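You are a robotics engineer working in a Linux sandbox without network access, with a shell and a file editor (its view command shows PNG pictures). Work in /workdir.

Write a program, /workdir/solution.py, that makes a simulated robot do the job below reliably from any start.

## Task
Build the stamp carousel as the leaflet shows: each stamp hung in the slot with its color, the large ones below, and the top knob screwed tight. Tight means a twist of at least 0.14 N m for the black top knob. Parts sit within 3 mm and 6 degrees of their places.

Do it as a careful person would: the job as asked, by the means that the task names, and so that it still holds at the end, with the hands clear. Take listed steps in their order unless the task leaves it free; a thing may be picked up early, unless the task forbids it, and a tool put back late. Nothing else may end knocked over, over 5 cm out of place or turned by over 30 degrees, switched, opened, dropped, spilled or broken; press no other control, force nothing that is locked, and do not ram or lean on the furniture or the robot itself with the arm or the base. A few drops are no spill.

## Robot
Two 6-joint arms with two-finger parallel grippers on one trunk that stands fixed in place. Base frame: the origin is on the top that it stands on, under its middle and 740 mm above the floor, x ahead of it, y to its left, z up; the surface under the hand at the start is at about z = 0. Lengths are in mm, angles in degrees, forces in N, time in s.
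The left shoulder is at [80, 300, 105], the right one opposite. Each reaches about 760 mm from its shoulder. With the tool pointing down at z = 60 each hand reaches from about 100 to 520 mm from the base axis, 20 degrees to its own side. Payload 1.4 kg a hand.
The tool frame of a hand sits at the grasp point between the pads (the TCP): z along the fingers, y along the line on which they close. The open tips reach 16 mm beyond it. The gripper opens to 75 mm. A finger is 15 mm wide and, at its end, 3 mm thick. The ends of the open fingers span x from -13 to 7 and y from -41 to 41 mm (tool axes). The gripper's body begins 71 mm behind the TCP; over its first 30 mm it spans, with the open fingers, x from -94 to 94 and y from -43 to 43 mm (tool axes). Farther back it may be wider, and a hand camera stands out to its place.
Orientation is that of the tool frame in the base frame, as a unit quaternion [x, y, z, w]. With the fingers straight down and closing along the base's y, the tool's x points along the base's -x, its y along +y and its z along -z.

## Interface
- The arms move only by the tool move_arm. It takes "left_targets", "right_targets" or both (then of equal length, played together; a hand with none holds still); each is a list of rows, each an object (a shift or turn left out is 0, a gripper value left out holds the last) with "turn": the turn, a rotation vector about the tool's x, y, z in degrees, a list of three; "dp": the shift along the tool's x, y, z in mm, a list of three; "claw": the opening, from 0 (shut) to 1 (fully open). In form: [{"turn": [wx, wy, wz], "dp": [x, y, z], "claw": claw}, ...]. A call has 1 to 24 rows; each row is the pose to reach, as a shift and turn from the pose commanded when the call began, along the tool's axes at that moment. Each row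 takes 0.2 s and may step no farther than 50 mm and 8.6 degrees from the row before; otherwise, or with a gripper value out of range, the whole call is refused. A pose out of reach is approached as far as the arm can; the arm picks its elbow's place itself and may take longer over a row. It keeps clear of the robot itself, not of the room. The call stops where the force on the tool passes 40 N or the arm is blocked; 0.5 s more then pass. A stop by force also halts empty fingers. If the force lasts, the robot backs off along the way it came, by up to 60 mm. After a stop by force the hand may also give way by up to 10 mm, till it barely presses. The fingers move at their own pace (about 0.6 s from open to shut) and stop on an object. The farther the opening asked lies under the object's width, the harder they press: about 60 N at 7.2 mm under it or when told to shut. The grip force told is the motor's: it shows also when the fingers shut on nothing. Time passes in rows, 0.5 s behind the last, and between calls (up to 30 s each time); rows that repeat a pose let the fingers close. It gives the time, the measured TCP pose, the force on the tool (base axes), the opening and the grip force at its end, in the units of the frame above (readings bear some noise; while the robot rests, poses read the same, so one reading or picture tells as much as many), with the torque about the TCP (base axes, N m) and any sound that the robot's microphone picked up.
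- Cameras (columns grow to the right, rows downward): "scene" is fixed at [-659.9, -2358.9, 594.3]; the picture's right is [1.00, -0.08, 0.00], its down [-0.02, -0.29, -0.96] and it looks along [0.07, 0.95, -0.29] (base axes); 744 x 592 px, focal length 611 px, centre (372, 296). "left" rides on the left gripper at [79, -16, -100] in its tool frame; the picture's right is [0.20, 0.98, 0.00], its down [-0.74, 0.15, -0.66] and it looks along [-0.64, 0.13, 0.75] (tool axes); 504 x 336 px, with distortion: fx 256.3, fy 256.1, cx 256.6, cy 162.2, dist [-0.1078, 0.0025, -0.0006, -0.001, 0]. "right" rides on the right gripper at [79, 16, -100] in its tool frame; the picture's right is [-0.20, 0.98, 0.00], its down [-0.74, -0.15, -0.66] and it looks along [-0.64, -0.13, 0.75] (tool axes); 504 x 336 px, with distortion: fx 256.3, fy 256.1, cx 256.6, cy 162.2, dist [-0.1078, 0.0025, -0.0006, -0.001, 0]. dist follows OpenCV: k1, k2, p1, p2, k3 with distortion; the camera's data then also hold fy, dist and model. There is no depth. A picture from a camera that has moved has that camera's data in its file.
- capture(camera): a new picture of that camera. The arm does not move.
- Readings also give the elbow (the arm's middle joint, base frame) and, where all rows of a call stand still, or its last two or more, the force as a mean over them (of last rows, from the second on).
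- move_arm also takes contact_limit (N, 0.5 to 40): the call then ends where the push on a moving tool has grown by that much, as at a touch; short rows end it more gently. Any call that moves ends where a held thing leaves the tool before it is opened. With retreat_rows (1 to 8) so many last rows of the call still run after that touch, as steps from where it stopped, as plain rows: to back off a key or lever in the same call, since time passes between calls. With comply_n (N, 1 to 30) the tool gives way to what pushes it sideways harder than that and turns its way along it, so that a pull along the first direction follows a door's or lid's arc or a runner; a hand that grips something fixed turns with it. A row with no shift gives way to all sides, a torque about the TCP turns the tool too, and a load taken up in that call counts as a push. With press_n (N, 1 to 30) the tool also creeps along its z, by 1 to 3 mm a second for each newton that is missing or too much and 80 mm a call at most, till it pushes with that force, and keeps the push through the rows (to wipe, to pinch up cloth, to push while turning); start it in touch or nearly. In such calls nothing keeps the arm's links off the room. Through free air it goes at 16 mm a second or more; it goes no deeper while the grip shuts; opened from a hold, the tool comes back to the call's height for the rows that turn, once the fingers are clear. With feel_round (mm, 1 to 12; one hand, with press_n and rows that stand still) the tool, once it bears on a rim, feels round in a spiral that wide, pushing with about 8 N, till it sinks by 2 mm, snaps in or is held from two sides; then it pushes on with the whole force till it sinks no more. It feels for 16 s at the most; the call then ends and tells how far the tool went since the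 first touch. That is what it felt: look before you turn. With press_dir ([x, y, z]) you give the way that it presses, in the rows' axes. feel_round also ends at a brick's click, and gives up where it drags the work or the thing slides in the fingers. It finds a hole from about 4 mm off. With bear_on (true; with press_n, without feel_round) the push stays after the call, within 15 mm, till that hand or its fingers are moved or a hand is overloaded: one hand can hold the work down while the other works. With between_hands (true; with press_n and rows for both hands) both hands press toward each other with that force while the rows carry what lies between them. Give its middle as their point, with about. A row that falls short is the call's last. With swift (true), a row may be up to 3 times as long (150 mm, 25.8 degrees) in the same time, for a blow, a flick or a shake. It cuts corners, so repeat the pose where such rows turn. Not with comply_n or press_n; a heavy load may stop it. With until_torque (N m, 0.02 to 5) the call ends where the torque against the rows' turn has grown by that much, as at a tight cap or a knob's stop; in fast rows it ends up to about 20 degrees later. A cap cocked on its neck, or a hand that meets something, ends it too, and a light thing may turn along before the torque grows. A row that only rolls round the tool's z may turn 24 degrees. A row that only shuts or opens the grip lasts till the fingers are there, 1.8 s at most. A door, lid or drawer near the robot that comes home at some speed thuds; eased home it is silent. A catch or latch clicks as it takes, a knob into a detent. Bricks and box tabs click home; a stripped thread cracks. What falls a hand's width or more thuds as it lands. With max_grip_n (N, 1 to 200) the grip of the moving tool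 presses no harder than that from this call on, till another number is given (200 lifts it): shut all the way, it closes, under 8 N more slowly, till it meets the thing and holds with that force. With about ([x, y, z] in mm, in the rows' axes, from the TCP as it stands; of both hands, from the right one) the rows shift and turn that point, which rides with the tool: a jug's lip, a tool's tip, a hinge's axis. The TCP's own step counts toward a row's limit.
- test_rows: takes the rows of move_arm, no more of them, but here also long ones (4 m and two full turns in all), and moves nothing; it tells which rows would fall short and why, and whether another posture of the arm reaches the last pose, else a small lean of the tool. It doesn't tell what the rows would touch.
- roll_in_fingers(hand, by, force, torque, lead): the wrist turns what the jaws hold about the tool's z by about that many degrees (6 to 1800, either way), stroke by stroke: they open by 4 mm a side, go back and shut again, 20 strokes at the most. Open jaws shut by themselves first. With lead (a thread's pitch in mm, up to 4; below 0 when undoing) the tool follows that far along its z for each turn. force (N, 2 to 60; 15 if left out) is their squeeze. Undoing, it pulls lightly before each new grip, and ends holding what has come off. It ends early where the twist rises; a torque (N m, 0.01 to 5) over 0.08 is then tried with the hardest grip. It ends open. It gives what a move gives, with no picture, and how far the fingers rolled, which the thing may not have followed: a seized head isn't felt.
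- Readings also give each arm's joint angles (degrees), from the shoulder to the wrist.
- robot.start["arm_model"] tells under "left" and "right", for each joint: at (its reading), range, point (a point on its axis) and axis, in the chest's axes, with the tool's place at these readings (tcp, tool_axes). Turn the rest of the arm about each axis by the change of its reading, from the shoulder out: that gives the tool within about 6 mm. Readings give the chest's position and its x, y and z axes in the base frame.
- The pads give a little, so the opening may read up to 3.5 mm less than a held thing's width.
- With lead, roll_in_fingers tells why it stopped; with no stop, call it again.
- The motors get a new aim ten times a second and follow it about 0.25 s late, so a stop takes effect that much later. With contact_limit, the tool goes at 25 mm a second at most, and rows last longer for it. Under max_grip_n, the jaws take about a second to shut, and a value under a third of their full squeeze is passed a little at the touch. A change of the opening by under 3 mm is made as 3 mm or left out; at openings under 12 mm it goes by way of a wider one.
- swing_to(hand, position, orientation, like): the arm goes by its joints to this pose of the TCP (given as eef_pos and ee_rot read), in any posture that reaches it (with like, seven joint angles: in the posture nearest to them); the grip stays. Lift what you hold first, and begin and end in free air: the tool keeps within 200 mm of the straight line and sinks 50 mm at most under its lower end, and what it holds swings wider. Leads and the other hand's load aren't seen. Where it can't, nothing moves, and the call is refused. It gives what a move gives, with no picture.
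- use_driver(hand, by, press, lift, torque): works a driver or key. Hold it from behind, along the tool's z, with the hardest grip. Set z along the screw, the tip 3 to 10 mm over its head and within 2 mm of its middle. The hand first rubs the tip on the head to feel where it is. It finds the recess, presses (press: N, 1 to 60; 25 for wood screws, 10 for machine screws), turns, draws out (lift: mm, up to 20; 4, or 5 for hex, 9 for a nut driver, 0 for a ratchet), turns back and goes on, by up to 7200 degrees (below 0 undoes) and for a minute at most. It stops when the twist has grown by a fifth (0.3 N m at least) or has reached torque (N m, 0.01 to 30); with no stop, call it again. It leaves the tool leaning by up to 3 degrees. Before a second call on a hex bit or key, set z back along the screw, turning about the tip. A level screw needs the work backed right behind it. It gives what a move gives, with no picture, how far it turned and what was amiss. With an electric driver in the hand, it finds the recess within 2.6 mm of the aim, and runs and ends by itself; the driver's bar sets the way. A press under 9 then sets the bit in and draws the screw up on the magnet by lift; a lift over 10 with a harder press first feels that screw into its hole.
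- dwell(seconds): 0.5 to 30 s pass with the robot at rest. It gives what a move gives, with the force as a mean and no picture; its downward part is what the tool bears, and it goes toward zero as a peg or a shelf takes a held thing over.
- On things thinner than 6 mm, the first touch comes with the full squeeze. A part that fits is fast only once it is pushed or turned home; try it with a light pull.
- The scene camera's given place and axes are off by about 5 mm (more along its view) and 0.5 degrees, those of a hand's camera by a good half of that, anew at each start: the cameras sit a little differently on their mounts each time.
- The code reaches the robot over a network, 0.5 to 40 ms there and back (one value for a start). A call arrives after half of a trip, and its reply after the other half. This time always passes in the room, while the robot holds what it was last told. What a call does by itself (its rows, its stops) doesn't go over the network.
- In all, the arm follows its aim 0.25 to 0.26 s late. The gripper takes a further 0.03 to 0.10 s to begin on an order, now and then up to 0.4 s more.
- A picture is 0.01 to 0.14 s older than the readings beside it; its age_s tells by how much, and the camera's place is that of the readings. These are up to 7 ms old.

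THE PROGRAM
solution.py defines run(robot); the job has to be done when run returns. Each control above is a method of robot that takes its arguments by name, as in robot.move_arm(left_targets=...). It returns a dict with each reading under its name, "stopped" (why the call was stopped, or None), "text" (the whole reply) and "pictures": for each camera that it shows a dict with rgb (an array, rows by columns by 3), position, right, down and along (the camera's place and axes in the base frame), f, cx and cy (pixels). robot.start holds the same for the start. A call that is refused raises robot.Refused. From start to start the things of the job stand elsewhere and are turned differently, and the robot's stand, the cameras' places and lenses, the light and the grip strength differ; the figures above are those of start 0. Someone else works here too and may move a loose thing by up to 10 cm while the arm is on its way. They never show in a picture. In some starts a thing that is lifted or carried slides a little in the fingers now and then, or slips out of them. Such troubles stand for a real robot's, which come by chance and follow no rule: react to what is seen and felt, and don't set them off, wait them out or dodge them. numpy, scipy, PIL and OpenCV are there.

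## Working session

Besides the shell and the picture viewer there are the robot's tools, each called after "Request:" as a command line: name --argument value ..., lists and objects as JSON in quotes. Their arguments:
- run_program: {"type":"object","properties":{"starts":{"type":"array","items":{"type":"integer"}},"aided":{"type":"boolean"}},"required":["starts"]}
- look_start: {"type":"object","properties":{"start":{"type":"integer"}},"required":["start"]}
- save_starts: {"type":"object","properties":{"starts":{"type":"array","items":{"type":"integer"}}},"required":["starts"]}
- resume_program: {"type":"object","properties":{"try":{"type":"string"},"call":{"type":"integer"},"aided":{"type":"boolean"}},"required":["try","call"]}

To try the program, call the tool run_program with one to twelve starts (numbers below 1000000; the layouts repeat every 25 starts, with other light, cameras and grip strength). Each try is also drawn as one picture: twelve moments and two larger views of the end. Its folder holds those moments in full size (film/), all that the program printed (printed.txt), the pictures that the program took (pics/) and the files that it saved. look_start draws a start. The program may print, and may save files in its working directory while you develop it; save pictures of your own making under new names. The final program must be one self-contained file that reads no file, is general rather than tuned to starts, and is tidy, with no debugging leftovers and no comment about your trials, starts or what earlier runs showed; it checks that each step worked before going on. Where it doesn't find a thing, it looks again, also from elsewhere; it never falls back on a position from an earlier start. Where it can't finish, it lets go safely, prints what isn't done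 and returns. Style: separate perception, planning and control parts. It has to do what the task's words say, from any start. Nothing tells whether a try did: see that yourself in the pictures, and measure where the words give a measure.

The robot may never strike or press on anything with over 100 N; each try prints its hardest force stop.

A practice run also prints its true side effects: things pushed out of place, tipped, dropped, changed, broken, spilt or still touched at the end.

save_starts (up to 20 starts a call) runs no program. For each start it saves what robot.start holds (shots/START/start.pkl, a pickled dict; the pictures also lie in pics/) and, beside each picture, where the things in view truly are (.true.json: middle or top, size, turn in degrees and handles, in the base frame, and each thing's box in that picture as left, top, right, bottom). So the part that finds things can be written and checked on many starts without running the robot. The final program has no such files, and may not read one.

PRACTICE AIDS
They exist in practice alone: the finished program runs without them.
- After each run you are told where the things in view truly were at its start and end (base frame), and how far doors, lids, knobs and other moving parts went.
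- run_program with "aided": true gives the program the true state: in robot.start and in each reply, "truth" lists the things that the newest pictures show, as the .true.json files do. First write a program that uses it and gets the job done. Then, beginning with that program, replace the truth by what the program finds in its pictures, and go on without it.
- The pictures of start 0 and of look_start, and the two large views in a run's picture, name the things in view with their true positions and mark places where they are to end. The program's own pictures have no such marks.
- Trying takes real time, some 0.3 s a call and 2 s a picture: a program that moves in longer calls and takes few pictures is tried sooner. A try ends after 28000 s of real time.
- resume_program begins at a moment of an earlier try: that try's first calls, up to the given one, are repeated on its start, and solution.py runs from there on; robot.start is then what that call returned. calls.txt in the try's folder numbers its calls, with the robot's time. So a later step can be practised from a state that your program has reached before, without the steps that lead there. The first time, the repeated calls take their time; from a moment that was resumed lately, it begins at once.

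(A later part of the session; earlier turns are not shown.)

View /tmp/a.png

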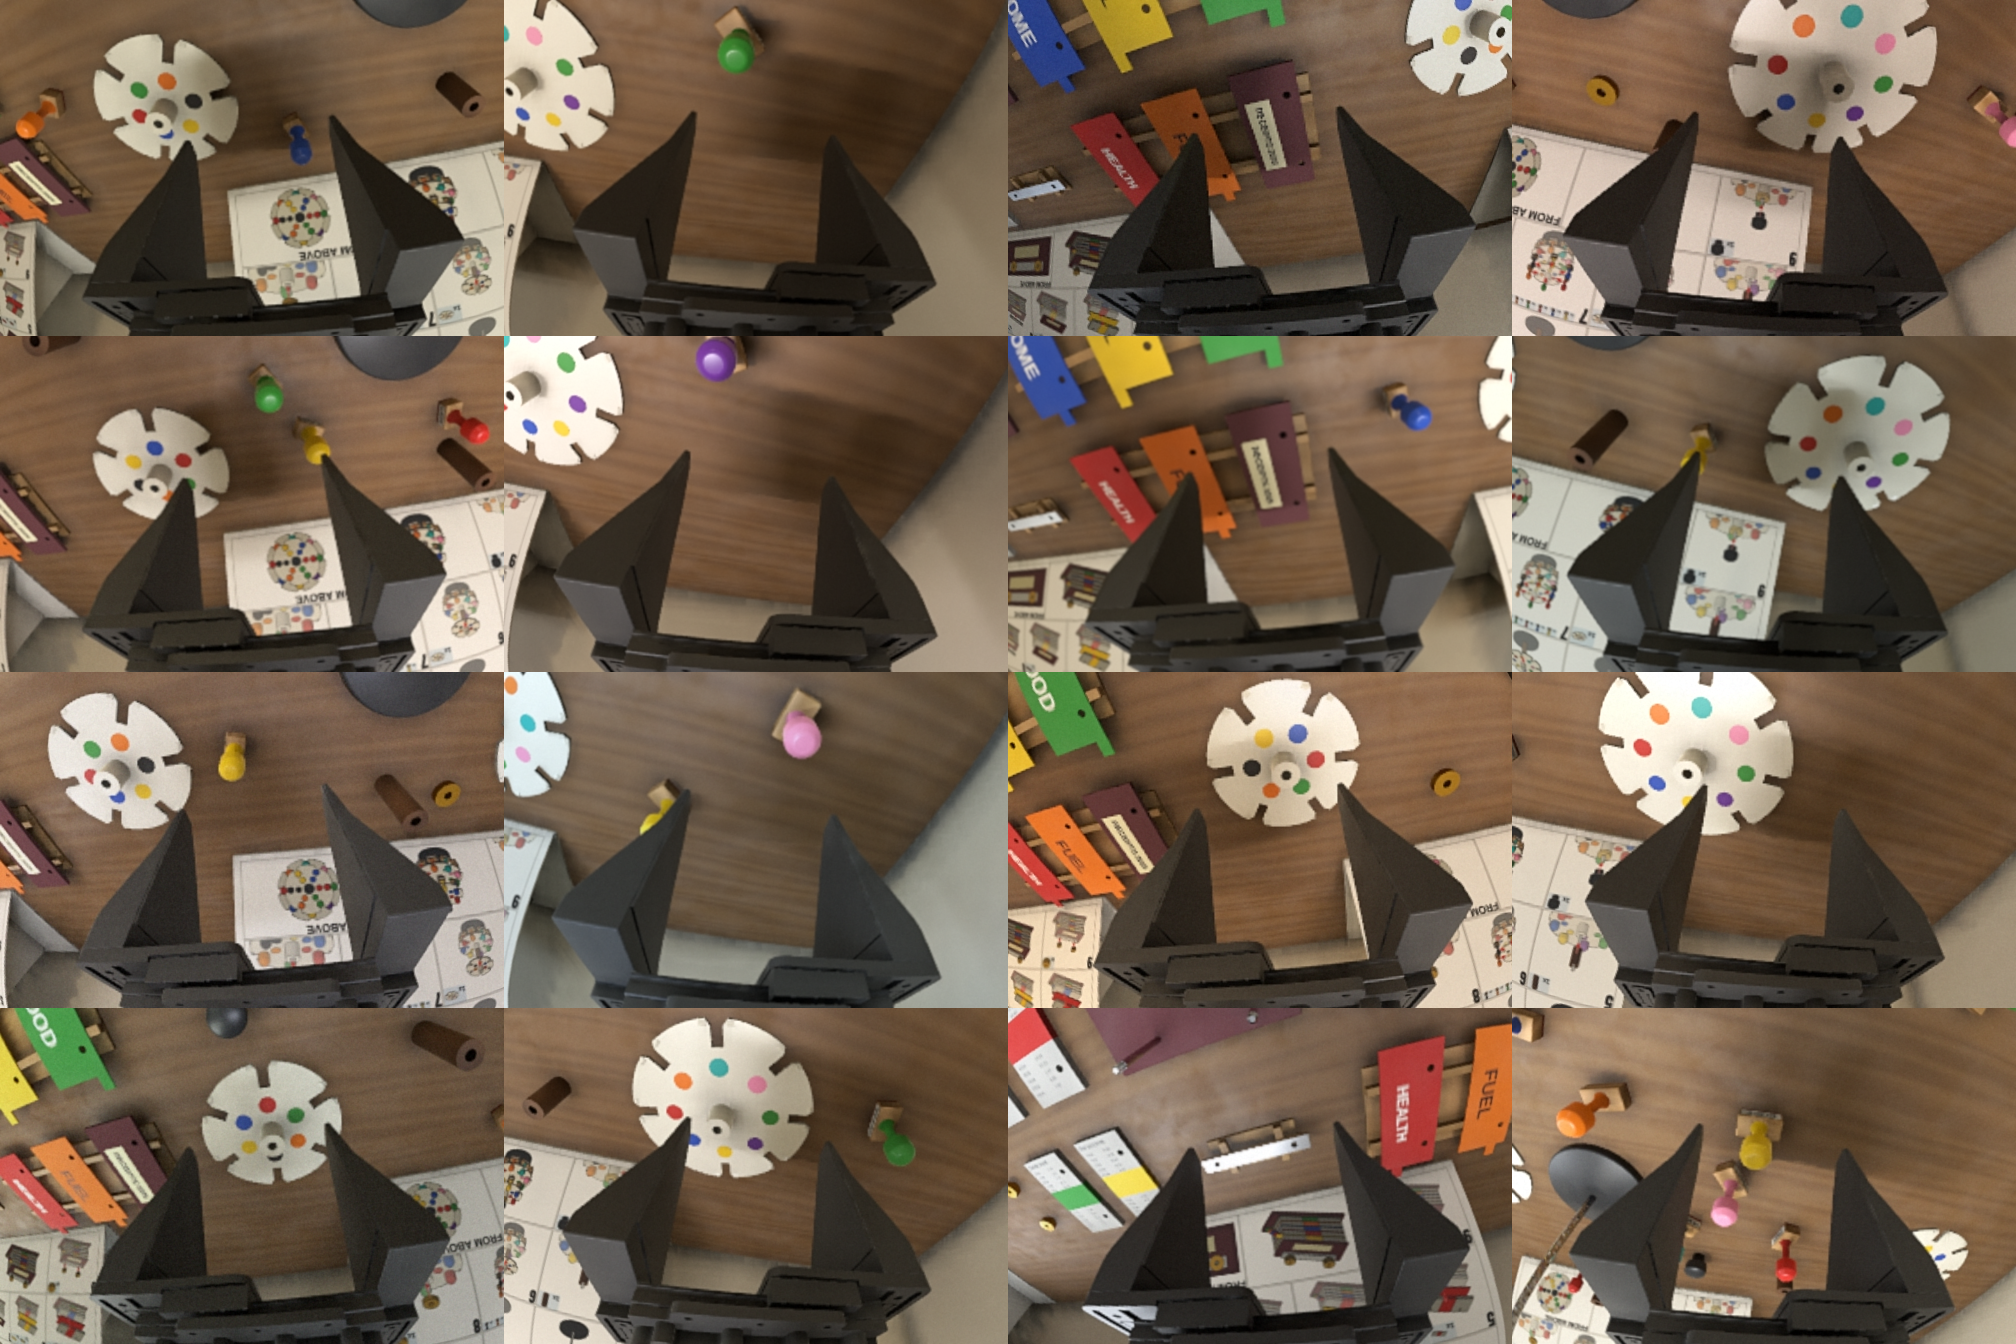

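```bash
cd /workdir; python3 - <<'E'
import pickle,json
for s in range(20):
    d=pickle.load(open(f'shots/{s}/start.pkl','rb'))
    th={}
    for c in ('scene','left','right'):
        for t in json.load(open(f'shots/{s}/pics/000_{c}.true.json'))['things']:
            th[t['name']]=t
    p=d['pictures']
    print(s,d['left_eef_pos'],d['right_eef_pos'],d['chest position'],d['left_ee_rot'],[round(float(p[c]['f']),1) for c in p],p['left']['dist'], p['left']['cx'],p['left']['cy'],p['left']['rgb'].shape)
    print('     ',{n:t['centre'] for n,t in th.items() if not n.endswith('stamp')})
E
python3 - <<'E'
import cv2,numpy as np
ims=[]
for s in range(8,20):
    ims.append(np.hstack([cv2.imread(f'/workdir/shots/{s}/pics/000_{c}.png') for c in ('right','left')]))
cv2.imwrite('/tmp/a.png',cv2.resize(np.vstack([np.hstack(ims[i:i+2]) for i in range(0,12,2)]),None,fx=.7,fy=.7,interpolation=cv2.INTER_AREA))
E
```

```text
0 [400.1, 292.9, 115.3] [398.4, -293.9, 123.0] [-0.0, 0.1, 104.9] [-0.005, 1.0, -0.009, 0.002] [611.4, 256.3, 256.3] [-0.1078  0.0025 -0.0006 -0.001   0.    ] 256.6 162.2 (336, 504, 3)
      {'long wooden sleeve': [277.0, -287.0, 33.0], 'large stamp wheel': [438.0, 73.0, 15.0], 'short wooden sleeve': [456.0, -121.0, 23.0], 'small stamp wheel': [419.0, -390.0, 15.0]}
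1 [399.6, 293.0, 115.0] [399.0, -292.5, 122.0] [-0.3, 0.2, 104.9] [-0.005, 1.0, -0.01, 0.004] [813.3, 256.3, 256.3] [-0.1078  0.0025 -0.0006 -0.001   0.    ] 256.6 162.2 (336, 504, 3)
      {'long wooden sleeve': [399.0, 21.0, 33.0], 'large stamp wheel': [395.0, 345.0, 15.0], 'short wooden sleeve': [491.0, 216.0, 23.0], 'small stamp wheel': [402.0, -100.0, 15.0], 'brass collar': [460.0, 148.0, 4.0], 'black top knob': [129.0, 67.0, 15.0], 'binder front cover': [465.0, -296.0, 16.0]}
2 [398.9, 293.2, 115.6] [400.8, -291.8, 122.3] [-0.0, -0.1, 104.9] [-0.005, 1.0, -0.008, 0.0] [813.3, 256.3, 256.3] [-0.1078  0.0025 -0.0006 -0.001   0.    ] 256.6 162.2 (336, 504, 3)
      {'long wooden sleeve': [476.0, -91.0, 33.0], 'large stamp wheel': [418.0, 87.0, 15.0], 'short wooden sleeve': [306.0, -420.0, 23.0], 'small stamp wheel': [450.0, -395.0, 15.0]}
3 [395.3, 291.4, 120.9] [400.7, -292.1, 122.2] [-0.1, -0.1, 105.0] [-0.004, 1.0, -0.01, -0.006] [766.8, 256.3, 256.3] [-0.1078  0.0025 -0.0006 -0.001   0.    ] 256.6 162.2 (336, 504, 3)
      {'long wooden sleeve': [462.0, 149.0, 33.0], 'large stamp wheel': [424.0, 380.0, 15.0], 'short wooden sleeve': [221.0, 10.0, 23.0], 'small stamp wheel': [415.0, -24.0, 15.0]}
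4 [398.2, 292.1, 115.6] [399.0, -292.8, 122.7] [0.0, 0.1, 104.9] [-0.004, 1.0, -0.011, -0.001] [597.9, 256.3, 256.3] [-0.1078  0.0025 -0.0006 -0.001   0.    ] 256.6 162.2 (336, 504, 3)
      {'long wooden sleeve': [462.0, -169.0, 33.0], 'large stamp wheel': [421.0, 36.0, 15.0], 'short wooden sleeve': [244.0, -234.0, 23.0], 'small stamp wheel': [402.0, -424.0, 15.0], 'brass collar': [481.0, -100.0, 4.0]}
5 [401.0, 292.1, 113.6] [399.1, -292.5, 122.3] [0.0, -0.1, 105.1] [-0.003, 1.0, -0.011, 0.003] [813.3, 256.3, 256.3] [-0.1078  0.0025 -0.0006 -0.001   0.    ] 256.6 162.2 (336, 504, 3)
      {'large stamp wheel': [433.0, 225.0, 15.0], 'short wooden sleeve': [238.0, -109.0, 23.0], 'small stamp wheel': [419.0, -278.0, 15.0], 'brass collar': [473.0, -118.0, 4.0]}
6 [396.1, 291.7, 119.1] [399.8, -293.9, 122.2] [-0.1, 0.1, 105.1] [-0.002, 1.0, -0.01, -0.005] [315.3, 256.3, 256.3] [-0.1078  0.0025 -0.0006 -0.001   0.    ] 256.6 162.2 (336, 504, 3)
      {'long wooden sleeve': [389.0, -147.0, 33.0], 'large stamp wheel': [454.0, 260.0, 15.0], 'short wooden sleeve': [460.0, 92.0, 23.0], 'small stamp wheel': [454.0, -294.0, 15.0]}
7 [182.0, 625.0, 110.6] [398.2, -293.8, 122.6] [0.0, 0.1, 105.0] [-0.012, 1.0, -0.01, -0.015] [813.3, 256.3, 256.3] [-0.1078  0.0025 -0.0006 -0.001   0.    ] 256.6 162.2 (336, 504, 3)
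      {'long wooden sleeve': [513.0, 421.0, 33.0], 'large stamp wheel': [407.0, 865.0, 15.0], 'short wooden sleeve': [431.0, 680.0, 23.0], 'small stamp wheel': [328.0, 275.0, 15.0]}
8 [399.3, 294.1, 114.9] [399.3, -293.4, 122.5] [0.0, 0.1, 105.2] [-0.006, 1.0, -0.009, 0.0] [813.3, 256.3, 256.3] [-0.1078  0.0025 -0.0006 -0.001   0.    ] 256.6 162.2 (336, 504, 3)
      {'long wooden sleeve': [210.0, 156.0, 33.0], 'large stamp wheel': [400.0, 468.0, 15.0], 'short wooden sleeve': [468.0, 70.0, 23.0], 'small stamp wheel': [516.0, -58.0, 15.0]}
9 [399.0, 292.7, 129.6] [400.5, -292.5, 124.7] [-0.0, -0.0, 104.8] [-0.003, 1.0, -0.009, -0.001] [795.2, 256.3, 256.3] [-0.1078  0.0025 -0.0006 -0.001   0.    ] 256.6 162.2 (336, 504, 3)
      {'long wooden sleeve': [463.0, 63.0, 33.0], 'large stamp wheel': [411.0, 439.0, 15.0], 'short wooden sleeve': [378.0, 50.0, 23.0], 'small stamp wheel': [429.0, -57.0, 15.0]}
10 [397.7, 292.7, 108.6] [399.1, -292.3, 126.1] [0.3, 0.0, 105.0] [-0.004, 1.0, -0.01, -0.001] [813.3, 256.3, 256.3] [-0.1078  0.0025 -0.0006 -0.001   0.    ] 256.6 162.2 (336, 504, 3)
      {'long wooden sleeve': [427.0, 232.0, 33.0], 'large stamp wheel': [435.0, 431.0, 15.0], 'short wooden sleeve': [465.0, 178.0, 23.0], 'small stamp wheel': [398.0, -55.0, 15.0]}
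11 [398.3, 291.7, 116.1] [399.3, -293.2, 122.8] [0.1, 0.2, 105.0] [-0.003, 1.0, -0.012, -0.001] [752.9, 256.3, 256.3] [-0.1078  0.0025 -0.0006 -0.001   0.    ] 256.6 162.2 (336, 504, 3)
      {'long wooden sleeve': [504.0, -325.0, 33.0], 'large stamp wheel': [421.0, 55.0, 15.0], 'short wooden sleeve': [360.0, -290.0, 23.0], 'small stamp wheel': [422.0, -456.0, 15.0]}
12 [400.3, 292.1, 116.7] [400.4, -294.2, 123.0] [0.0, -0.1, 104.9] [-0.003, 1.0, -0.01, 0.003] [813.3, 256.3, 256.3] [-0.1078  0.0025 -0.0006 -0.001   0.    ] 256.6 162.2 (336, 504, 3)
      {'long wooden sleeve': [500.0, 153.0, 33.0], 'large stamp wheel': [356.0, 382.0, 15.0], 'short wooden sleeve': [299.0, 236.0, 23.0], 'small stamp wheel': [414.0, -107.0, 15.0]}
13 [399.3, 291.6, 114.8] [400.6, -292.7, 122.4] [0.1, -0.0, 104.9] [-0.003, 1.0, -0.011, 0.001] [624.4, 256.3, 256.3] [-0.1078  0.0025 -0.0006 -0.001   0.    ] 256.6 162.2 (336, 504, 3)
      {'long wooden sleeve': [503.0, 43.0, 33.0], 'large stamp wheel': [451.0, 404.0, 15.0], 'short wooden sleeve': [423.0, 12.0, 23.0], 'small stamp wheel': [405.0, -244.0, 15.0]}
14 [398.2, 292.1, 114.4] [401.4, -291.7, 122.3] [0.1, -0.1, 104.9] [-0.004, 1.0, -0.011, -0.002] [730.4, 256.3, 256.3] [-0.1078  0.0025 -0.0006 -0.001   0.    ] 256.6 162.2 (336, 504, 3)
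      {'long wooden sleeve': [246.0, 126.0, 33.0], 'large stamp wheel': [391.0, 299.0, 15.0], 'short wooden sleeve': [212.0, -263.0, 23.0], 'small stamp wheel': [394.0, -192.0, 15.0]}
15 [400.4, 292.2, 115.6] [399.9, -293.0, 122.4] [0.2, 0.3, 104.9] [-0.005, 1.0, -0.01, 0.004] [538.5, 256.3, 256.3] [-0.1078  0.0025 -0.0006 -0.001   0.    ] 256.6 162.2 (336, 504, 3)
      {'long wooden sleeve': [428.0, 232.0, 33.0], 'large stamp wheel': [424.0, 383.0, 15.0], 'short wooden sleeve': [484.0, 175.0, 23.0], 'small stamp wheel': [448.0, -123.0, 15.0], 'binder front cover': [465.0, -296.0, 16.0]}
16 [398.5, 291.3, 115.6] [399.4, -293.2, 122.2] [-0.0, 0.1, 105.0] [-0.003, 1.0, -0.011, 0.0] [813.3, 256.3, 256.3] [-0.1078  0.0025 -0.0006 -0.001   0.    ] 256.6 162.2 (336, 504, 3)
      {'long wooden sleeve': [422.0, 130.0, 33.0], 'large stamp wheel': [409.0, 291.0, 15.0], 'short wooden sleeve': [518.0, 91.0, 23.0], 'small stamp wheel': [418.0, -193.0, 15.0]}
17 [399.4, 292.9, 114.5] [399.2, -293.8, 122.3] [-0.1, 0.2, 105.0] [-0.005, 1.0, -0.009, 0.001] [718.3, 256.3, 256.3] [-0.1078  0.0025 -0.0006 -0.001   0.    ] 256.6 162.2 (336, 504, 3)
      {'long wooden sleeve': [456.0, -45.0, 33.0], 'large stamp wheel': [384.0, 153.0, 15.0], 'short wooden sleeve': [492.0, 4.0, 23.0], 'small stamp wheel': [424.0, -313.0, 15.0]}
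18 [398.3, 292.9, 115.4] [400.4, -292.8, 122.1] [-0.1, -0.0, 105.0] [-0.002, 1.0, -0.009, -0.001] [813.3, 256.3, 256.3] [-0.1078  0.0025 -0.0006 -0.001   0.    ] 256.6 162.2 (336, 504, 3)
      {'long wooden sleeve': [494.0, -18.0, 33.0], 'large stamp wheel': [446.0, 266.0, 15.0], 'short wooden sleeve': [394.0, -92.0, 23.0], 'small stamp wheel': [420.0, -254.0, 15.0]}
19 [397.8, 291.9, 122.3] [397.5, -293.0, 126.8] [0.0, -0.0, 105.1] [-0.002, 1.0, -0.01, -0.001] [813.3, 256.3, 256.3] [-0.1078  0.0025 -0.0006 -0.001   0.    ] 256.6 162.2 (336, 504, 3)
      {'long wooden sleeve': [458.0, 78.0, 33.0], 'large stamp wheel': [447.0, 285.0, 15.0], 'short wooden sleeve': [132.0, -46.0, 23.0], 'small stamp wheel': [412.0, -345.0, 15.0], 'binder front cover': [465.0, -496.0, 16.0]}
```

View /tmp/a.png

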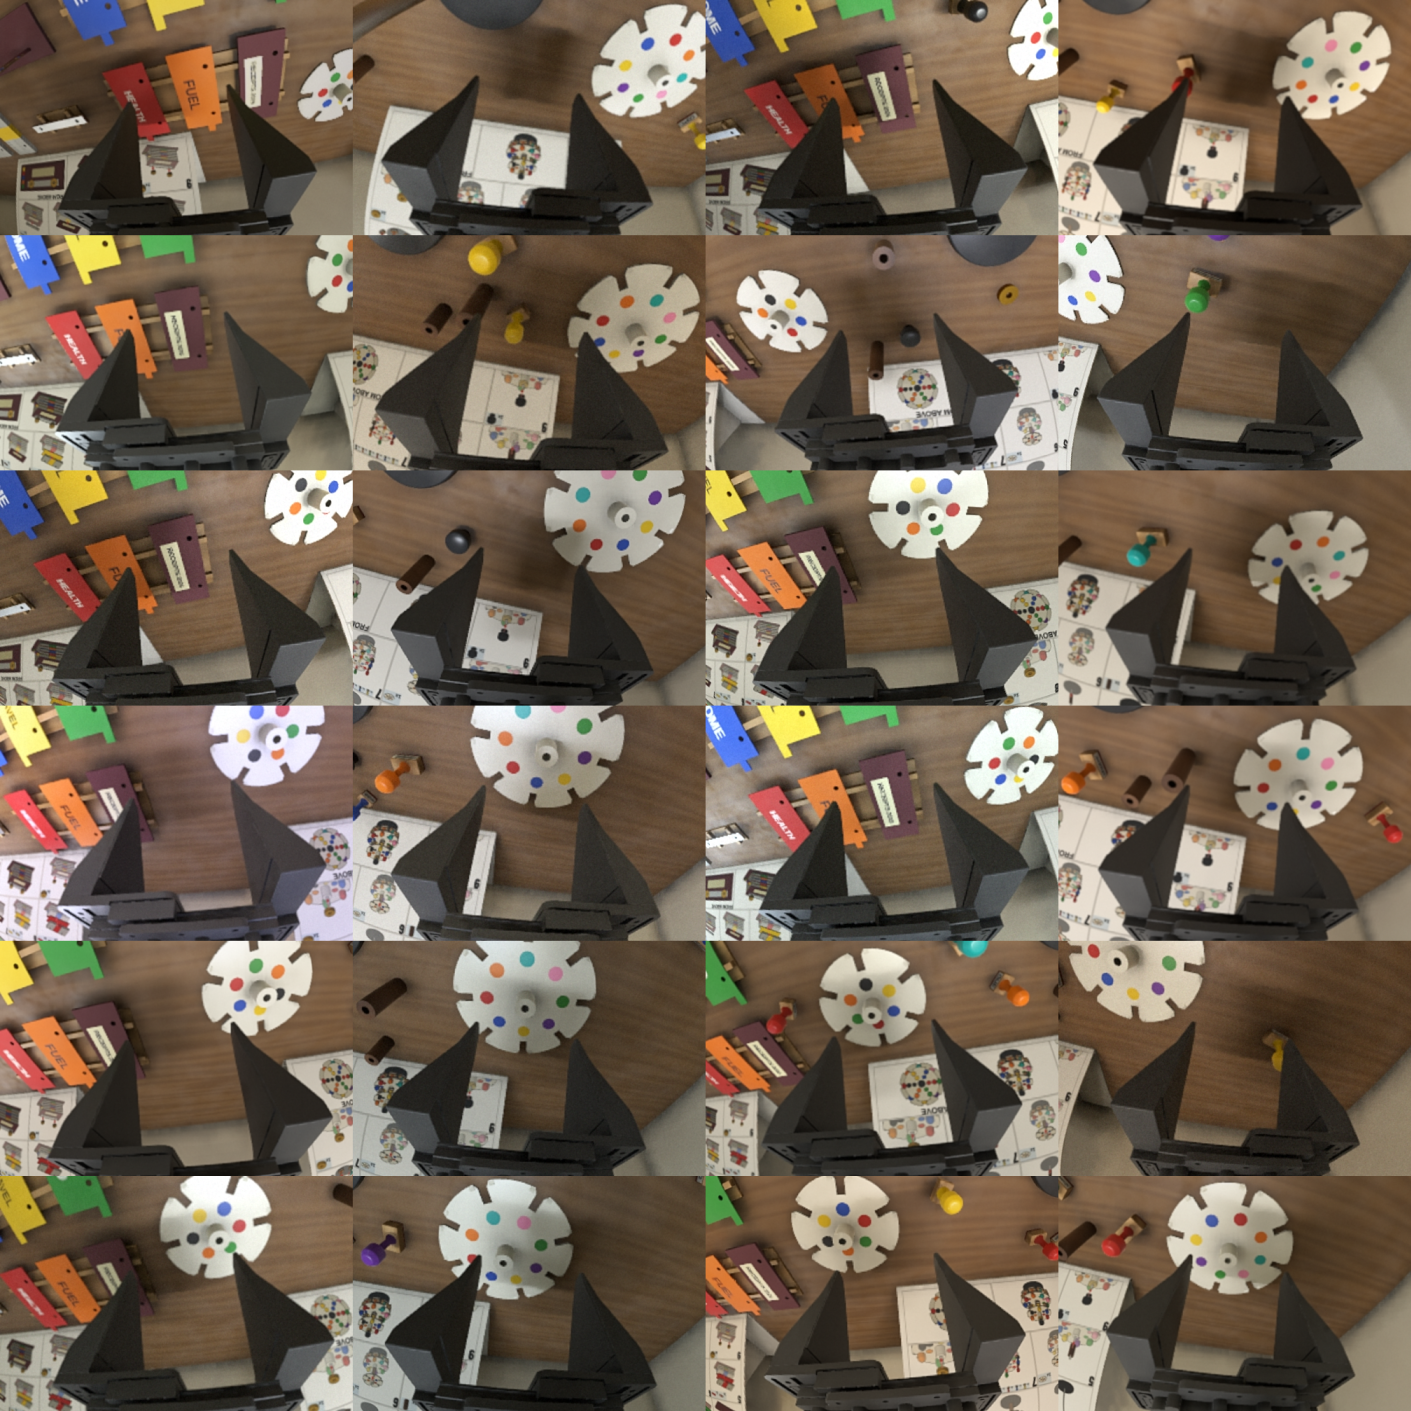

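View /workdir/shots/6/pics/000_scene.png

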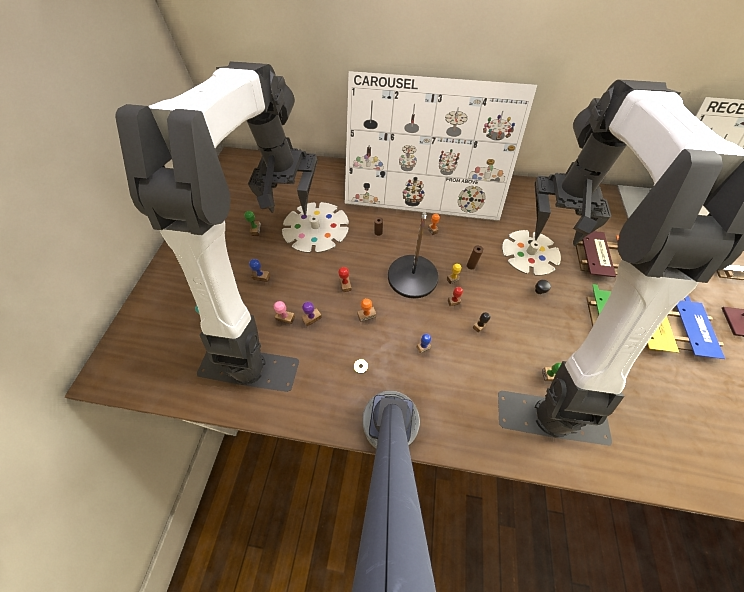

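Request:
save_starts --starts '[20,21,22,23,24,25,26,31,32]'

```text
shots/20: start.pkl, pics/000_scene.true.json, pics/000_right.true.json, pics/000_left.true.json
shots/21: start.pkl, pics/000_scene.true.json, pics/000_right.true.json, pics/000_left.true.json
shots/22: start.pkl, pics/000_scene.true.json, pics/000_right.true.json, pics/000_left.true.json
shots/23: start.pkl, pics/000_scene.true.json, pics/000_right.true.json, pics/000_left.true.json
shots/24: start.pkl, pics/000_scene.true.json, pics/000_right.true.json, pics/000_left.true.json
shots/25: start.pkl, pics/000_scene.true.json, pics/000_right.true.json, pics/000_left.true.json
shots/26: start.pkl, pics/000_scene.true.json, pics/000_right.true.json, pics/000_left.true.json
shots/31: start.pkl, pics/000_scene.true.json, pics/000_right.true.json, pics/000_left.true.json
shots/32: start.pkl, pics/000_scene.true.json, pics/000_right.true.json, pics/000_left.true.json
```

```bash
cd /workdir; python3 - <<'E'
import pickle,json
for s in [20,21,22,23,24,25,26,31,32]:
    d=pickle.load(open(f'shots/{s}/start.pkl','rb'))
    th={}
    for c in ('scene','left','right'):
        for t in json.load(open(f'shots/{s}/pics/000_{c}.true.json'))['things']:
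            th[t['name']]=t
    p=d['pictures']
    print(s,d['left_eef_pos'],d['right_eef_pos'],p['scene']['position'],[round(float(p[c]['f']),1) for c in p],p['left']['dist'])
    print('     ',{n:t['centre'] for n,t in th.items() if not n.endswith('stamp')})
E
python3 - <<'E'
import cv2,numpy as np
ims=[]
for s in [2,3,4,5,7,8,9,10,13,19,20,21,22,23,24,31]:
    im=cv2.imread(f'/workdir/shots/{s}/pics/000_scene.png'); im=cv2.resize(im,(434,345),interpolation=cv2.INTER_AREA); cv2.putText(im,str(s),(5,25),0,1,(0,0,255),2); ims.append(im)
cv2.imwrite('/tmp/a.png',np.vstack([np.hstack(ims[i:i+4]) for i in range(0,16,4)]))
E
cat > solution.py <<'E'
import numpy as np
from scipy.spatial.transform import Rotation as Rot
def run(robot):
    s=robot.start
    print(s.keys())
    print(s.get('truth'))
    def pose(pitch,yaw=0):
        R=Rot.from_euler('z',yaw,degrees=True)*Rot.from_euler('y',-pitch,degrees=True)*Rot.from_quat([0,1,0,0])
        return R.as_quat().tolist()
    for p,pi,yw in [([400,200,250],20,-25),([450,130,230],30,-25),([490,110,180],30,-25),([490,20,180],30,-25),([490,-60,180],30,-35),([490,110,100],30,-25),([490,20,110],30,-25),([490,-60,110],30,-35)]:
        try:
            r=robot.swing_to(hand='left',position=p,orientation=pose(pi,yw))
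            print(r['text'])
            r=robot.capture(camera='left')
            print(r['text'])
        except robot.Refused as e:
            print('refused',e)
E
```

```text
20 [398.4, 291.6, 107.5] [399.4, -292.0, 124.7] [-1171.8 -2296.9  1028.7] [813.3, 256.3, 256.3] [-0.1078  0.0025 -0.0006 -0.001   0.    ]
      {'long wooden sleeve': [493.0, -46.0, 33.0], 'large stamp wheel': [421.0, 227.0, 15.0], 'short wooden sleeve': [440.0, -5.0, 23.0], 'small stamp wheel': [445.0, -218.0, 15.0]}
21 [397.8, 291.5, 115.3] [399.5, -292.7, 122.4] [-1432.8 -1995.7   686.4] [813.3, 256.3, 256.3] [-0.1078  0.0025 -0.0006 -0.001   0.    ]
      {'long wooden sleeve': [162.0, 76.0, 33.0], 'large stamp wheel': [450.0, 75.0, 15.0], 'short wooden sleeve': [238.0, -295.0, 23.0], 'small stamp wheel': [515.0, -464.0, 15.0]}
22 [187.1, 628.8, 116.6] [400.8, -292.9, 122.4] [-1393.  -1202.8   528.9] [565.6, 256.3, 256.3] [-0.1078  0.0025 -0.0006 -0.001   0.    ]
      {'long wooden sleeve': [491.0, 51.0, 33.0], 'large stamp wheel': [450.0, 475.0, 15.0], 'short wooden sleeve': [305.0, 118.0, 23.0], 'small stamp wheel': [363.0, -8.0, 15.0]}
23 [399.0, 292.4, 117.2] [400.5, -291.7, 123.7] [-1351.3 -2908.6   821. ] [813.3, 256.3, 256.3] [-0.1078  0.0025 -0.0006 -0.001   0.    ]
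      {'long wooden sleeve': [325.0, -161.0, 33.0], 'large stamp wheel': [457.0, 261.0, 15.0], 'small stamp wheel': [447.0, -251.0, 15.0], 'black top knob': [211.0, 86.0, 15.0]}
24 [400.4, 292.5, 111.3] [399.0, -293.4, 121.9] [-1341.2 -1527.4   769.1] [762.6, 256.3, 256.3] [-0.1078  0.0025 -0.0006 -0.001   0.    ]
      {'long wooden sleeve': [382.0, 246.0, 33.0], 'large stamp wheel': [394.0, 557.0, 15.0], 'short wooden sleeve': [231.0, 139.0, 23.0], 'small stamp wheel': [433.0, 64.0, 15.0]}
25 [399.7, 292.8, 115.3] [398.5, -293.6, 122.8] [ -880.1 -1923.7   581.9] [533.9, 256.3, 256.3] [-0.1078  0.0025 -0.0006 -0.001   0.    ]
      {'long wooden sleeve': [277.0, -287.0, 33.0], 'large stamp wheel': [438.0, 73.0, 15.0], 'short wooden sleeve': [456.0, -121.0, 23.0], 'small stamp wheel': [419.0, -390.0, 15.0], 'black top knob': [324.0, -280.0, 15.0], 'carousel foot': [335.0, -160.0, 104.0]}
26 [399.9, 292.6, 115.0] [398.9, -292.6, 122.1] [-1869.4 -1689.5  1073.2] [813.3, 256.3, 256.3] [-0.1078  0.0025 -0.0006 -0.001   0.    ]
      {'long wooden sleeve': [399.0, 21.0, 33.0], 'large stamp wheel': [395.0, 345.0, 15.0], 'short wooden sleeve': [491.0, 216.0, 23.0], 'small stamp wheel': [402.0, -100.0, 15.0]}
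31 [396.6, 291.7, 118.6] [399.3, -293.7, 121.7] [-1491.7 -2859.9   769.4] [813.3, 256.3, 256.3] [-0.1078  0.0025 -0.0006 -0.001   0.    ]
      {'long wooden sleeve': [389.0, -147.0, 33.0], 'large stamp wheel': [454.0, 260.0, 15.0], 'short wooden sleeve': [460.0, 92.0, 23.0], 'small stamp wheel': [454.0, -294.0, 15.0]}
32 [193.1, 627.8, 115.1] [398.4, -293.7, 122.5] [-1371.8 -1879.6   791.8] [813.3, 256.3, 256.3] [-0.1078  0.0025 -0.0006 -0.001   0.    ]
      {'long wooden sleeve': [513.0, 421.0, 33.0], 'large stamp wheel': [407.0, 865.0, 15.0], 'short wooden sleeve': [431.0, 680.0, 23.0], 'small stamp wheel': [328.0, 275.0, 15.0]}
```

View /tmp/a.png

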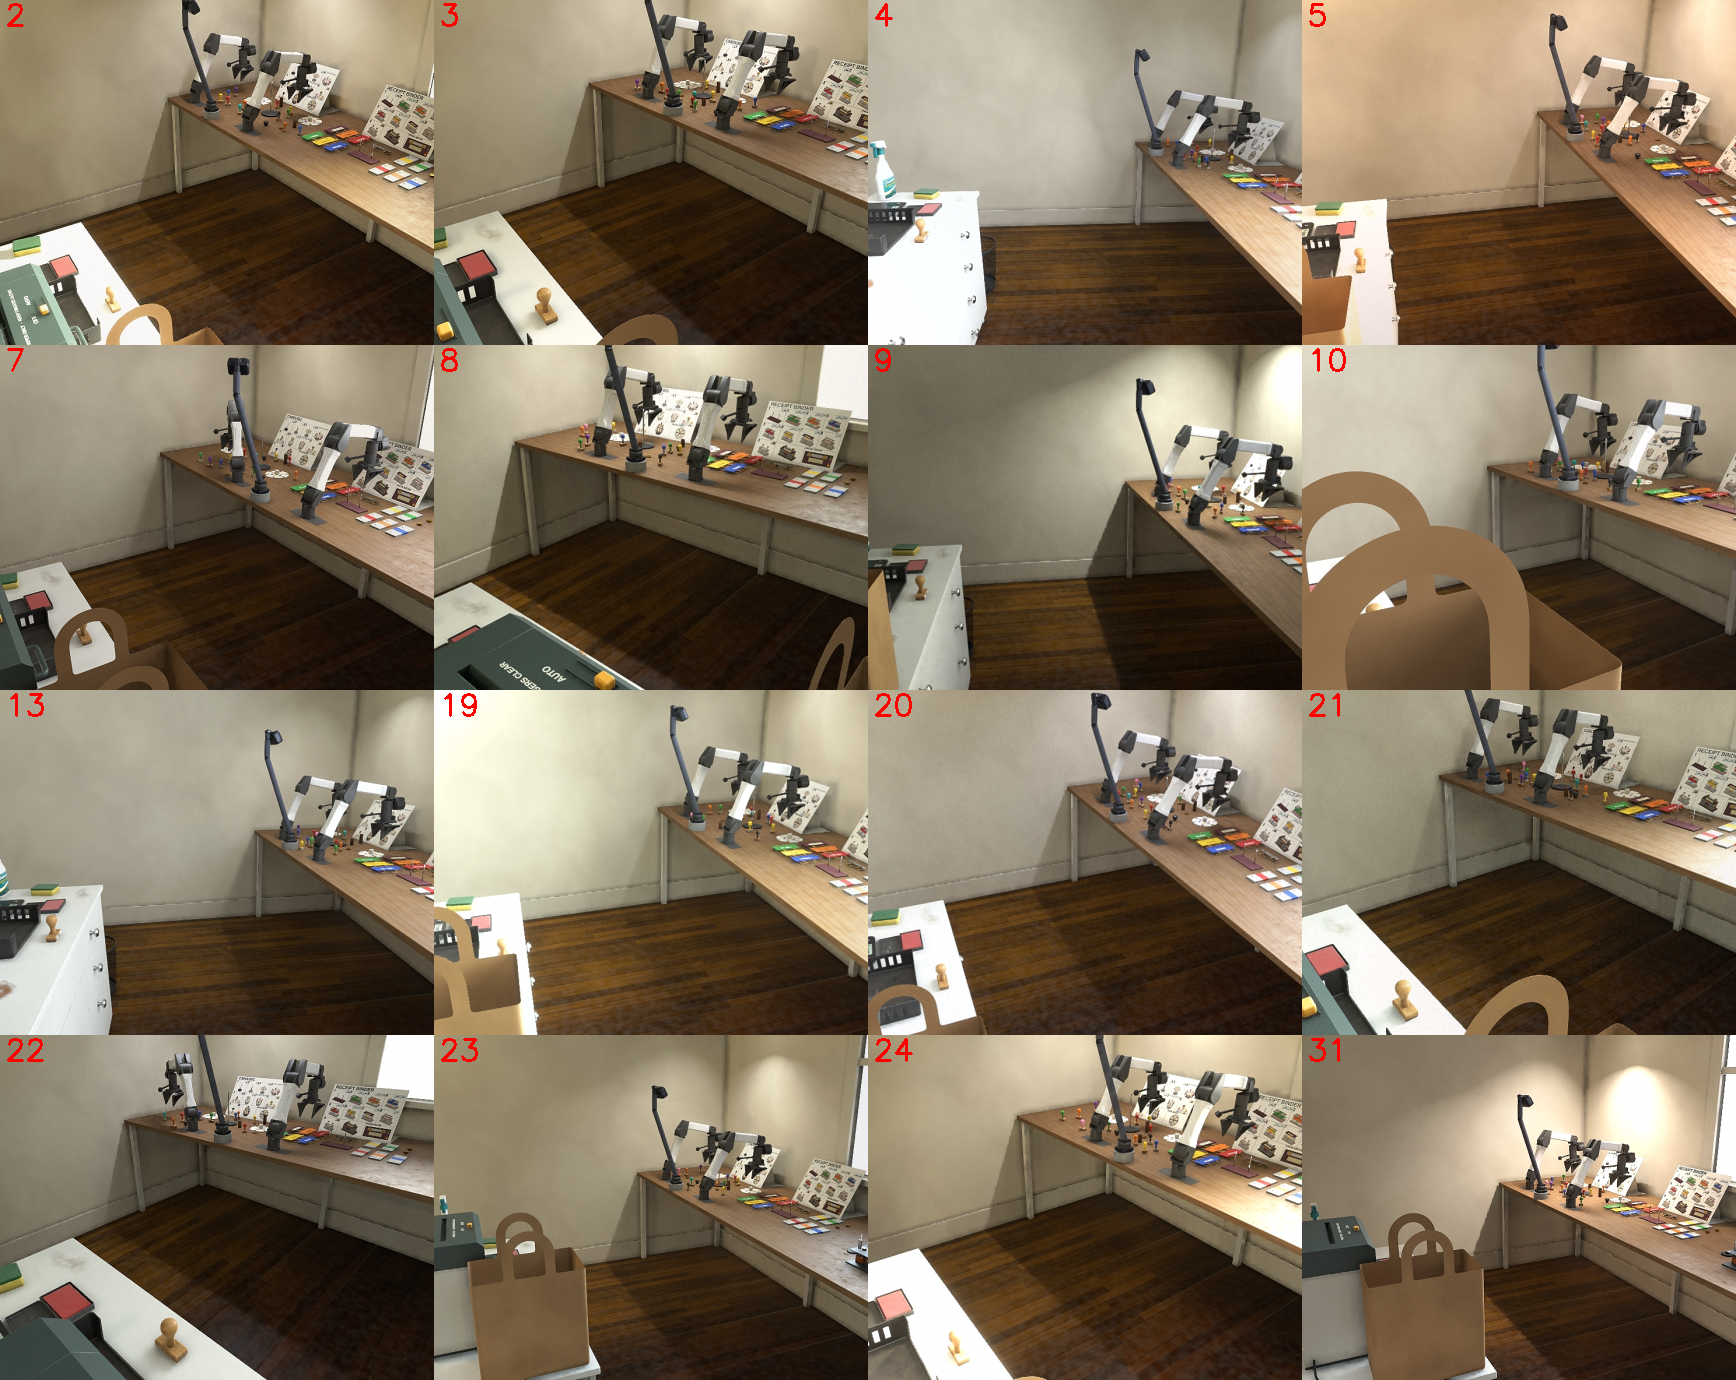

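Request:
run_program --starts '[0]' --aided true

```text
start 0: the program ran to its end; ended at 7 s after 15 calls; force stops 0; side effects: none; picture: runs/004_start0/film.png
truly, at the start (base frame, mm): long wooden sleeve middle [277.0, -287.0, 33.0], turned -9.0 degrees; large stamp wheel middle [438.0, 73.0, 15.0], turned -72.0 degrees; large red stamp middle [288.0, -59.0, 32.0], turned 160.0 degrees; large blue stamp middle [84.0, 126.0, 32.0], turned -72.0 degrees; large purple stamp middle [283.0, 103.0, 32.0], turned -103.0 degrees; large green stamp middle [375.0, 272.0, 32.0], turned -136.0 degrees; large teal stamp middle [219.0, -104.0, 32.0], turned 171.0 degrees; large orange stamp middle [161.0, 132.0, 32.0], turned -164.0 degrees; short wooden sleeve middle [456.0, -121.0, 23.0], turned 109.0 degrees; small stamp wheel middle [419.0, -390.0, 15.0], turned 91.0 degrees; small black stamp middle [218.0, -483.0, 29.0], turned -131.0 degrees; small orange stamp middle [378.0, -497.0, 29.0], turned -32.0 degrees; small green stamp middle [174.0, -154.0, 29.0], turned -160.0 degrees; small red stamp middle [228.0, -353.0, 29.0], turned -9.0 degrees; small blue stamp middle [469.0, -272.0, 29.0], turned 21.0 degrees; small yellow stamp middle [181.0, -372.0, 29.0], turned 177.0 degrees
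truly, at the end (base frame, mm): long wooden sleeve middle [277.0, -287.0, 33.0], turned -9.0 degrees; large stamp wheel middle [438.0, 73.0, 15.0], turned -72.0 degrees; large red stamp middle [288.0, -59.0, 32.0], turned 160.0 degrees; large blue stamp middle [84.0, 126.0, 32.0], turned -72.0 degrees; large green stamp middle [375.0, 272.0, 32.0], turned -136.0 degrees; large teal stamp middle [219.0, -104.0, 32.0], turned 171.0 degrees; large orange stamp middle [161.0, 132.0, 32.0], turned -164.0 degrees; short wooden sleeve middle [456.0, -121.0, 23.0], turned 109.0 degrees; small stamp wheel middle [419.0, -390.0, 15.0], turned 91.0 degrees; small black stamp middle [218.0, -483.0, 29.0], turned -131.0 degrees; small orange stamp middle [378.0, -497.0, 29.0], turned -32.0 degrees; small green stamp middle [174.0, -154.0, 29.0], turned -160.0 degrees; small red stamp middle [228.0, -353.0, 29.0], turned -9.0 degrees; small blue stamp middle [469.0, -272.0, 29.0], turned 21.0 degrees; small yellow stamp middle [181.0, -372.0, 29.0], turned 177.0 degrees; black top knob middle [324.0, -280.0, 15.0], turned -4.0 degrees
ight_ee_rot: [-0.001, 1.0, 0.009, -0.005]
right_wrist_force: [-0.2, -0.5, -0.3]
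right_wrist_torque: [0.01, 0.03, 0.01]
right_width: 74.9
right_finger_force: 0.2
right_joint angles: [0.5, 25.4, 0.0, 74.0, 81.2, 89.0, 0.4]
right_elbow: [193.1, -299.0, 343.0]
chest position: [-0.0, 0.1, 104.9]
chest axes: [[1.0, 0.0, 0.0], [0.0, 1.0, 0.0], [0.0, 0.0, 1.0]]
taken
refused it found no way there; nothing moved
clock: 5.0
left_eef_pos: [483.8, 115.0, 85.7]
left_ee_rot: [0.199, 0.954, -0.043, 0.222]
left_wrist_force: [9.0, -3.9, 1.7]
left_wrist_torque: [0.09, 0.11, 0.09]
left_width: 74.9
left_finger_force: 0.0
left_joint angles: [23.7, 28.1, 0.0, 79.5, 46.3, 90.5, 0.1]
left_elbow: [191.9, 242.0, 337.9]
right_eef_pos: [398.5, -293.6, 123.0]
right_ee_rot: [-0.001, 1.0, 0.009, -0.005]
right_wrist_force: [0.8, -0.1, 0.3]
right_wrist_torque: [-0.03, -0.03, 0.04]
right_width: 74.9
right_finger_force: 0.1
right_joint angles: [0.5, 25.4, 0.0, 74.0, 81.2, 89.0, 0.4]
right_elbow: [193.1, -299.0, 343.0]
chest position: [-0.0, 0.1, 104.9]
chest axes: [[1.0, 0.0, 0.0], [0.0, 1.0, 0.0], [0.0, 0.0, 1.0]]
taken
clock: 5.9
left_eef_pos: [490.3, 10.7, 119.7]
left_ee_rot: [0.226, 0.932, -0.076, 0.272]
left_wrist_force: [-8.4, 5.3, -5.2]
left_wrist_torque: [-0.1, -0.08, -0.09]
left_width: 74.9
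left_finger_force: 0.1
left_joint angles: [34.3, 36.0, 0.0, 61.7, 49.7, 92.8, 6.2]
left_elbow: [205.1, 201.1, 319.1]
right_eef_pos: [398.4, -293.7, 123.0]
right_ee_rot: [-0.001, 1.0, 0.009, -0.005]
right_wrist_force: [0.4, 0.0, 0.1]
right_wrist_torque: [0.03, -0.01, 0.02]
right_width: 74.9
right_finger_force: 0.0
right_joint angles: [0.5, 25.4, 0.0, 74.0, 81.2, 89.0, 0.4]
right_elbow: [193.1, -299.0, 343.0]
chest position: [-0.0, 0.1, 104.9]
chest axes: [[1.0, 0.0, 0.0], [0.0, 1.0, 0.0], [0.0, 0.0, 1.0]]
taken
clock: 7.1
left_eef_pos: [493.6, -63.3, 119.4]
left_ee_rot: [0.28, 0.919, -0.085, 0.264]
left_wrist_force: [-6.2, 4.5, -3.2]
left_wrist_torque: [-0.06, -0.15, 0.07]
left_width: 74.9
left_finger_force: 0.1
left_joint angles: [40.4, 58.2, 0.0, 21.7, 68.0, 93.0, 5.7]
left_elbow: [246.0, 140.9, 244.0]
right_eef_pos: [398.4, -293.7, 123.0]
right_ee_rot: [-0.001, 1.0, 0.009, -0.005]
right_wrist_force: [-0.7, 0.5, 0.4]
right_wrist_torque: [0.02, -0.01, 0.0]
right_width: 74.9
right_finger_force: 0.1
right_joint angles: [0.5, 25.4, 0.0, 74.0, 81.2, 89.0, 0.4]
right_elbow: [193.1, -299.0, 343.0]
chest position: [-0.0, 0.1, 104.9]
chest axes: [[1.0, 0.0, 0.0], [0.0, 1.0, 0.0], [0.0, 0.0, 1.0]]
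taken
```

```bash
cd /workdir; ls runs/004_start0 runs/004_start0/*/; cat runs/004_start0/calls.txt | cut -c1-250; head -c 1500 runs/004_start0/printed.txt; python3 - <<'E'
import cv2,numpy as np,glob
ims=[cv2.rotate(cv2.imread(f),cv2.ROTATE_180) for f in sorted(glob.glob('/workdir/runs/004_start0/pics/*left.png'))]
print(len(ims))
while len(ims)%3: ims.append(ims[0]*0)
cv2.imwrite('/tmp/a.png',np.vstack([np.hstack(ims[i:i+3]) for i in range(0,len(ims),3)]))
E
```

```text
runs/004_start0:
calls.txt
film
film.png
pics
printed.txt
solution.py

runs/004_start0/film/:
00_0s.png
01_0s.png
02_0s.png
03_6s.png
04_6s.png
05_6s.png
06_6s.png
07_6s.png
08_6s.png
09_7s.png
10_7s.png
11_7s.png

runs/004_start0/pics/:
000_left.json
000_left.png
000_right.json
000_right.png
000_scene.json
000_scene.png
002_left.json
002_left.png
004_left.json
004_left.png
006_left.json
006_left.png
008_left.json
008_left.png
011_left.json
011_left.png
014_left.json
014_left.png
016_left.json
016_left.png
1 1.0 s swing_to
2 1.0 s capture
3 1.8 s swing_to
4 1.8 s capture
5 2.6 s swing_to
6 2.6 s capture
7 3.7 s swing_to
8 3.7 s capture
9 5.0 s swing_to
10 5.0 s capture
11 5.9 s swing_to
12 5.9 s capture
13 7.1 s swing_to
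14 7.1 s capture
dict_keys(['stopped', 'text', 'clock', 'left_eef_pos', 'left_ee_rot', 'left_wrist_force', 'left_wrist_torque', 'left_width', 'left_finger_force', 'left_joint angles', 'left_elbow', 'right_eef_pos', 'right_ee_rot', 'right_wrist_force', 'right_wrist_torque', 'right_width', 'right_finger_force', 'right_joint angles', 'right_elbow', 'chest position', 'chest axes', 'truth', 'pictures', 'arm_model'])
[{'name': 'long wooden sleeve', 'centre': [277.0, -287.0, 33.0], 'size': [22.0, 22.0, 65.0], 'yaw': -9.0, 'tilt': 0, 'foot_top_z': [0.0, 65.0]}, {'name': 'large stamp wheel', 'centre': [438.0, 73.0, 15.0], 'size': [175.0, 175.0, 30.0], 'yaw': -72.0, 'tilt': 0, 'foot_top_z': [0.0, 30.0]}, {'name': 'large red stamp', 'centre': [288.0, -59.0, 32.0], 'size': [38.0, 23.0, 64.0], 'yaw': 160.0, 'tilt': 0, 'foot_top_z': [0.0, 64.0]}, {'name': 'large blue stamp', 'centre': [84.0, 126.0, 32.0], 'size': [38.0, 23.0, 64.0], 'yaw': -72.0, 'tilt': 0, 'foot_top_z': [0.0, 64.0]}, {'name': 'large purple stamp', 'centre': [283.0, 103.0, 32.0], 'size': [38.0, 23.0, 64.0], 'yaw': -103.0, 'tilt': 0, 'foot_top_z': [0.0, 64.0]}, {'name': 'large green stamp', 'centre': [375.0, 272.0, 32.0], 'size': [38.0, 23.0, 64.0], 'yaw': -136.0, 'tilt': 0, 'foot_top_z': [0.0, 64.0]}, {'name': 'large teal stamp', 'centre': [219.0, -104.0, 32.0], 'size': [38.0, 23.0, 64.0], 'yaw': 171.0, 'tilt': 0, 'foot_top_z': [0.0, 64.0]}, {'name': 'large orange stamp', 'centre': [161.0, 132.0, 32.0], 'size': [38.0, 23.0, 64.0], 'yaw': -8
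```

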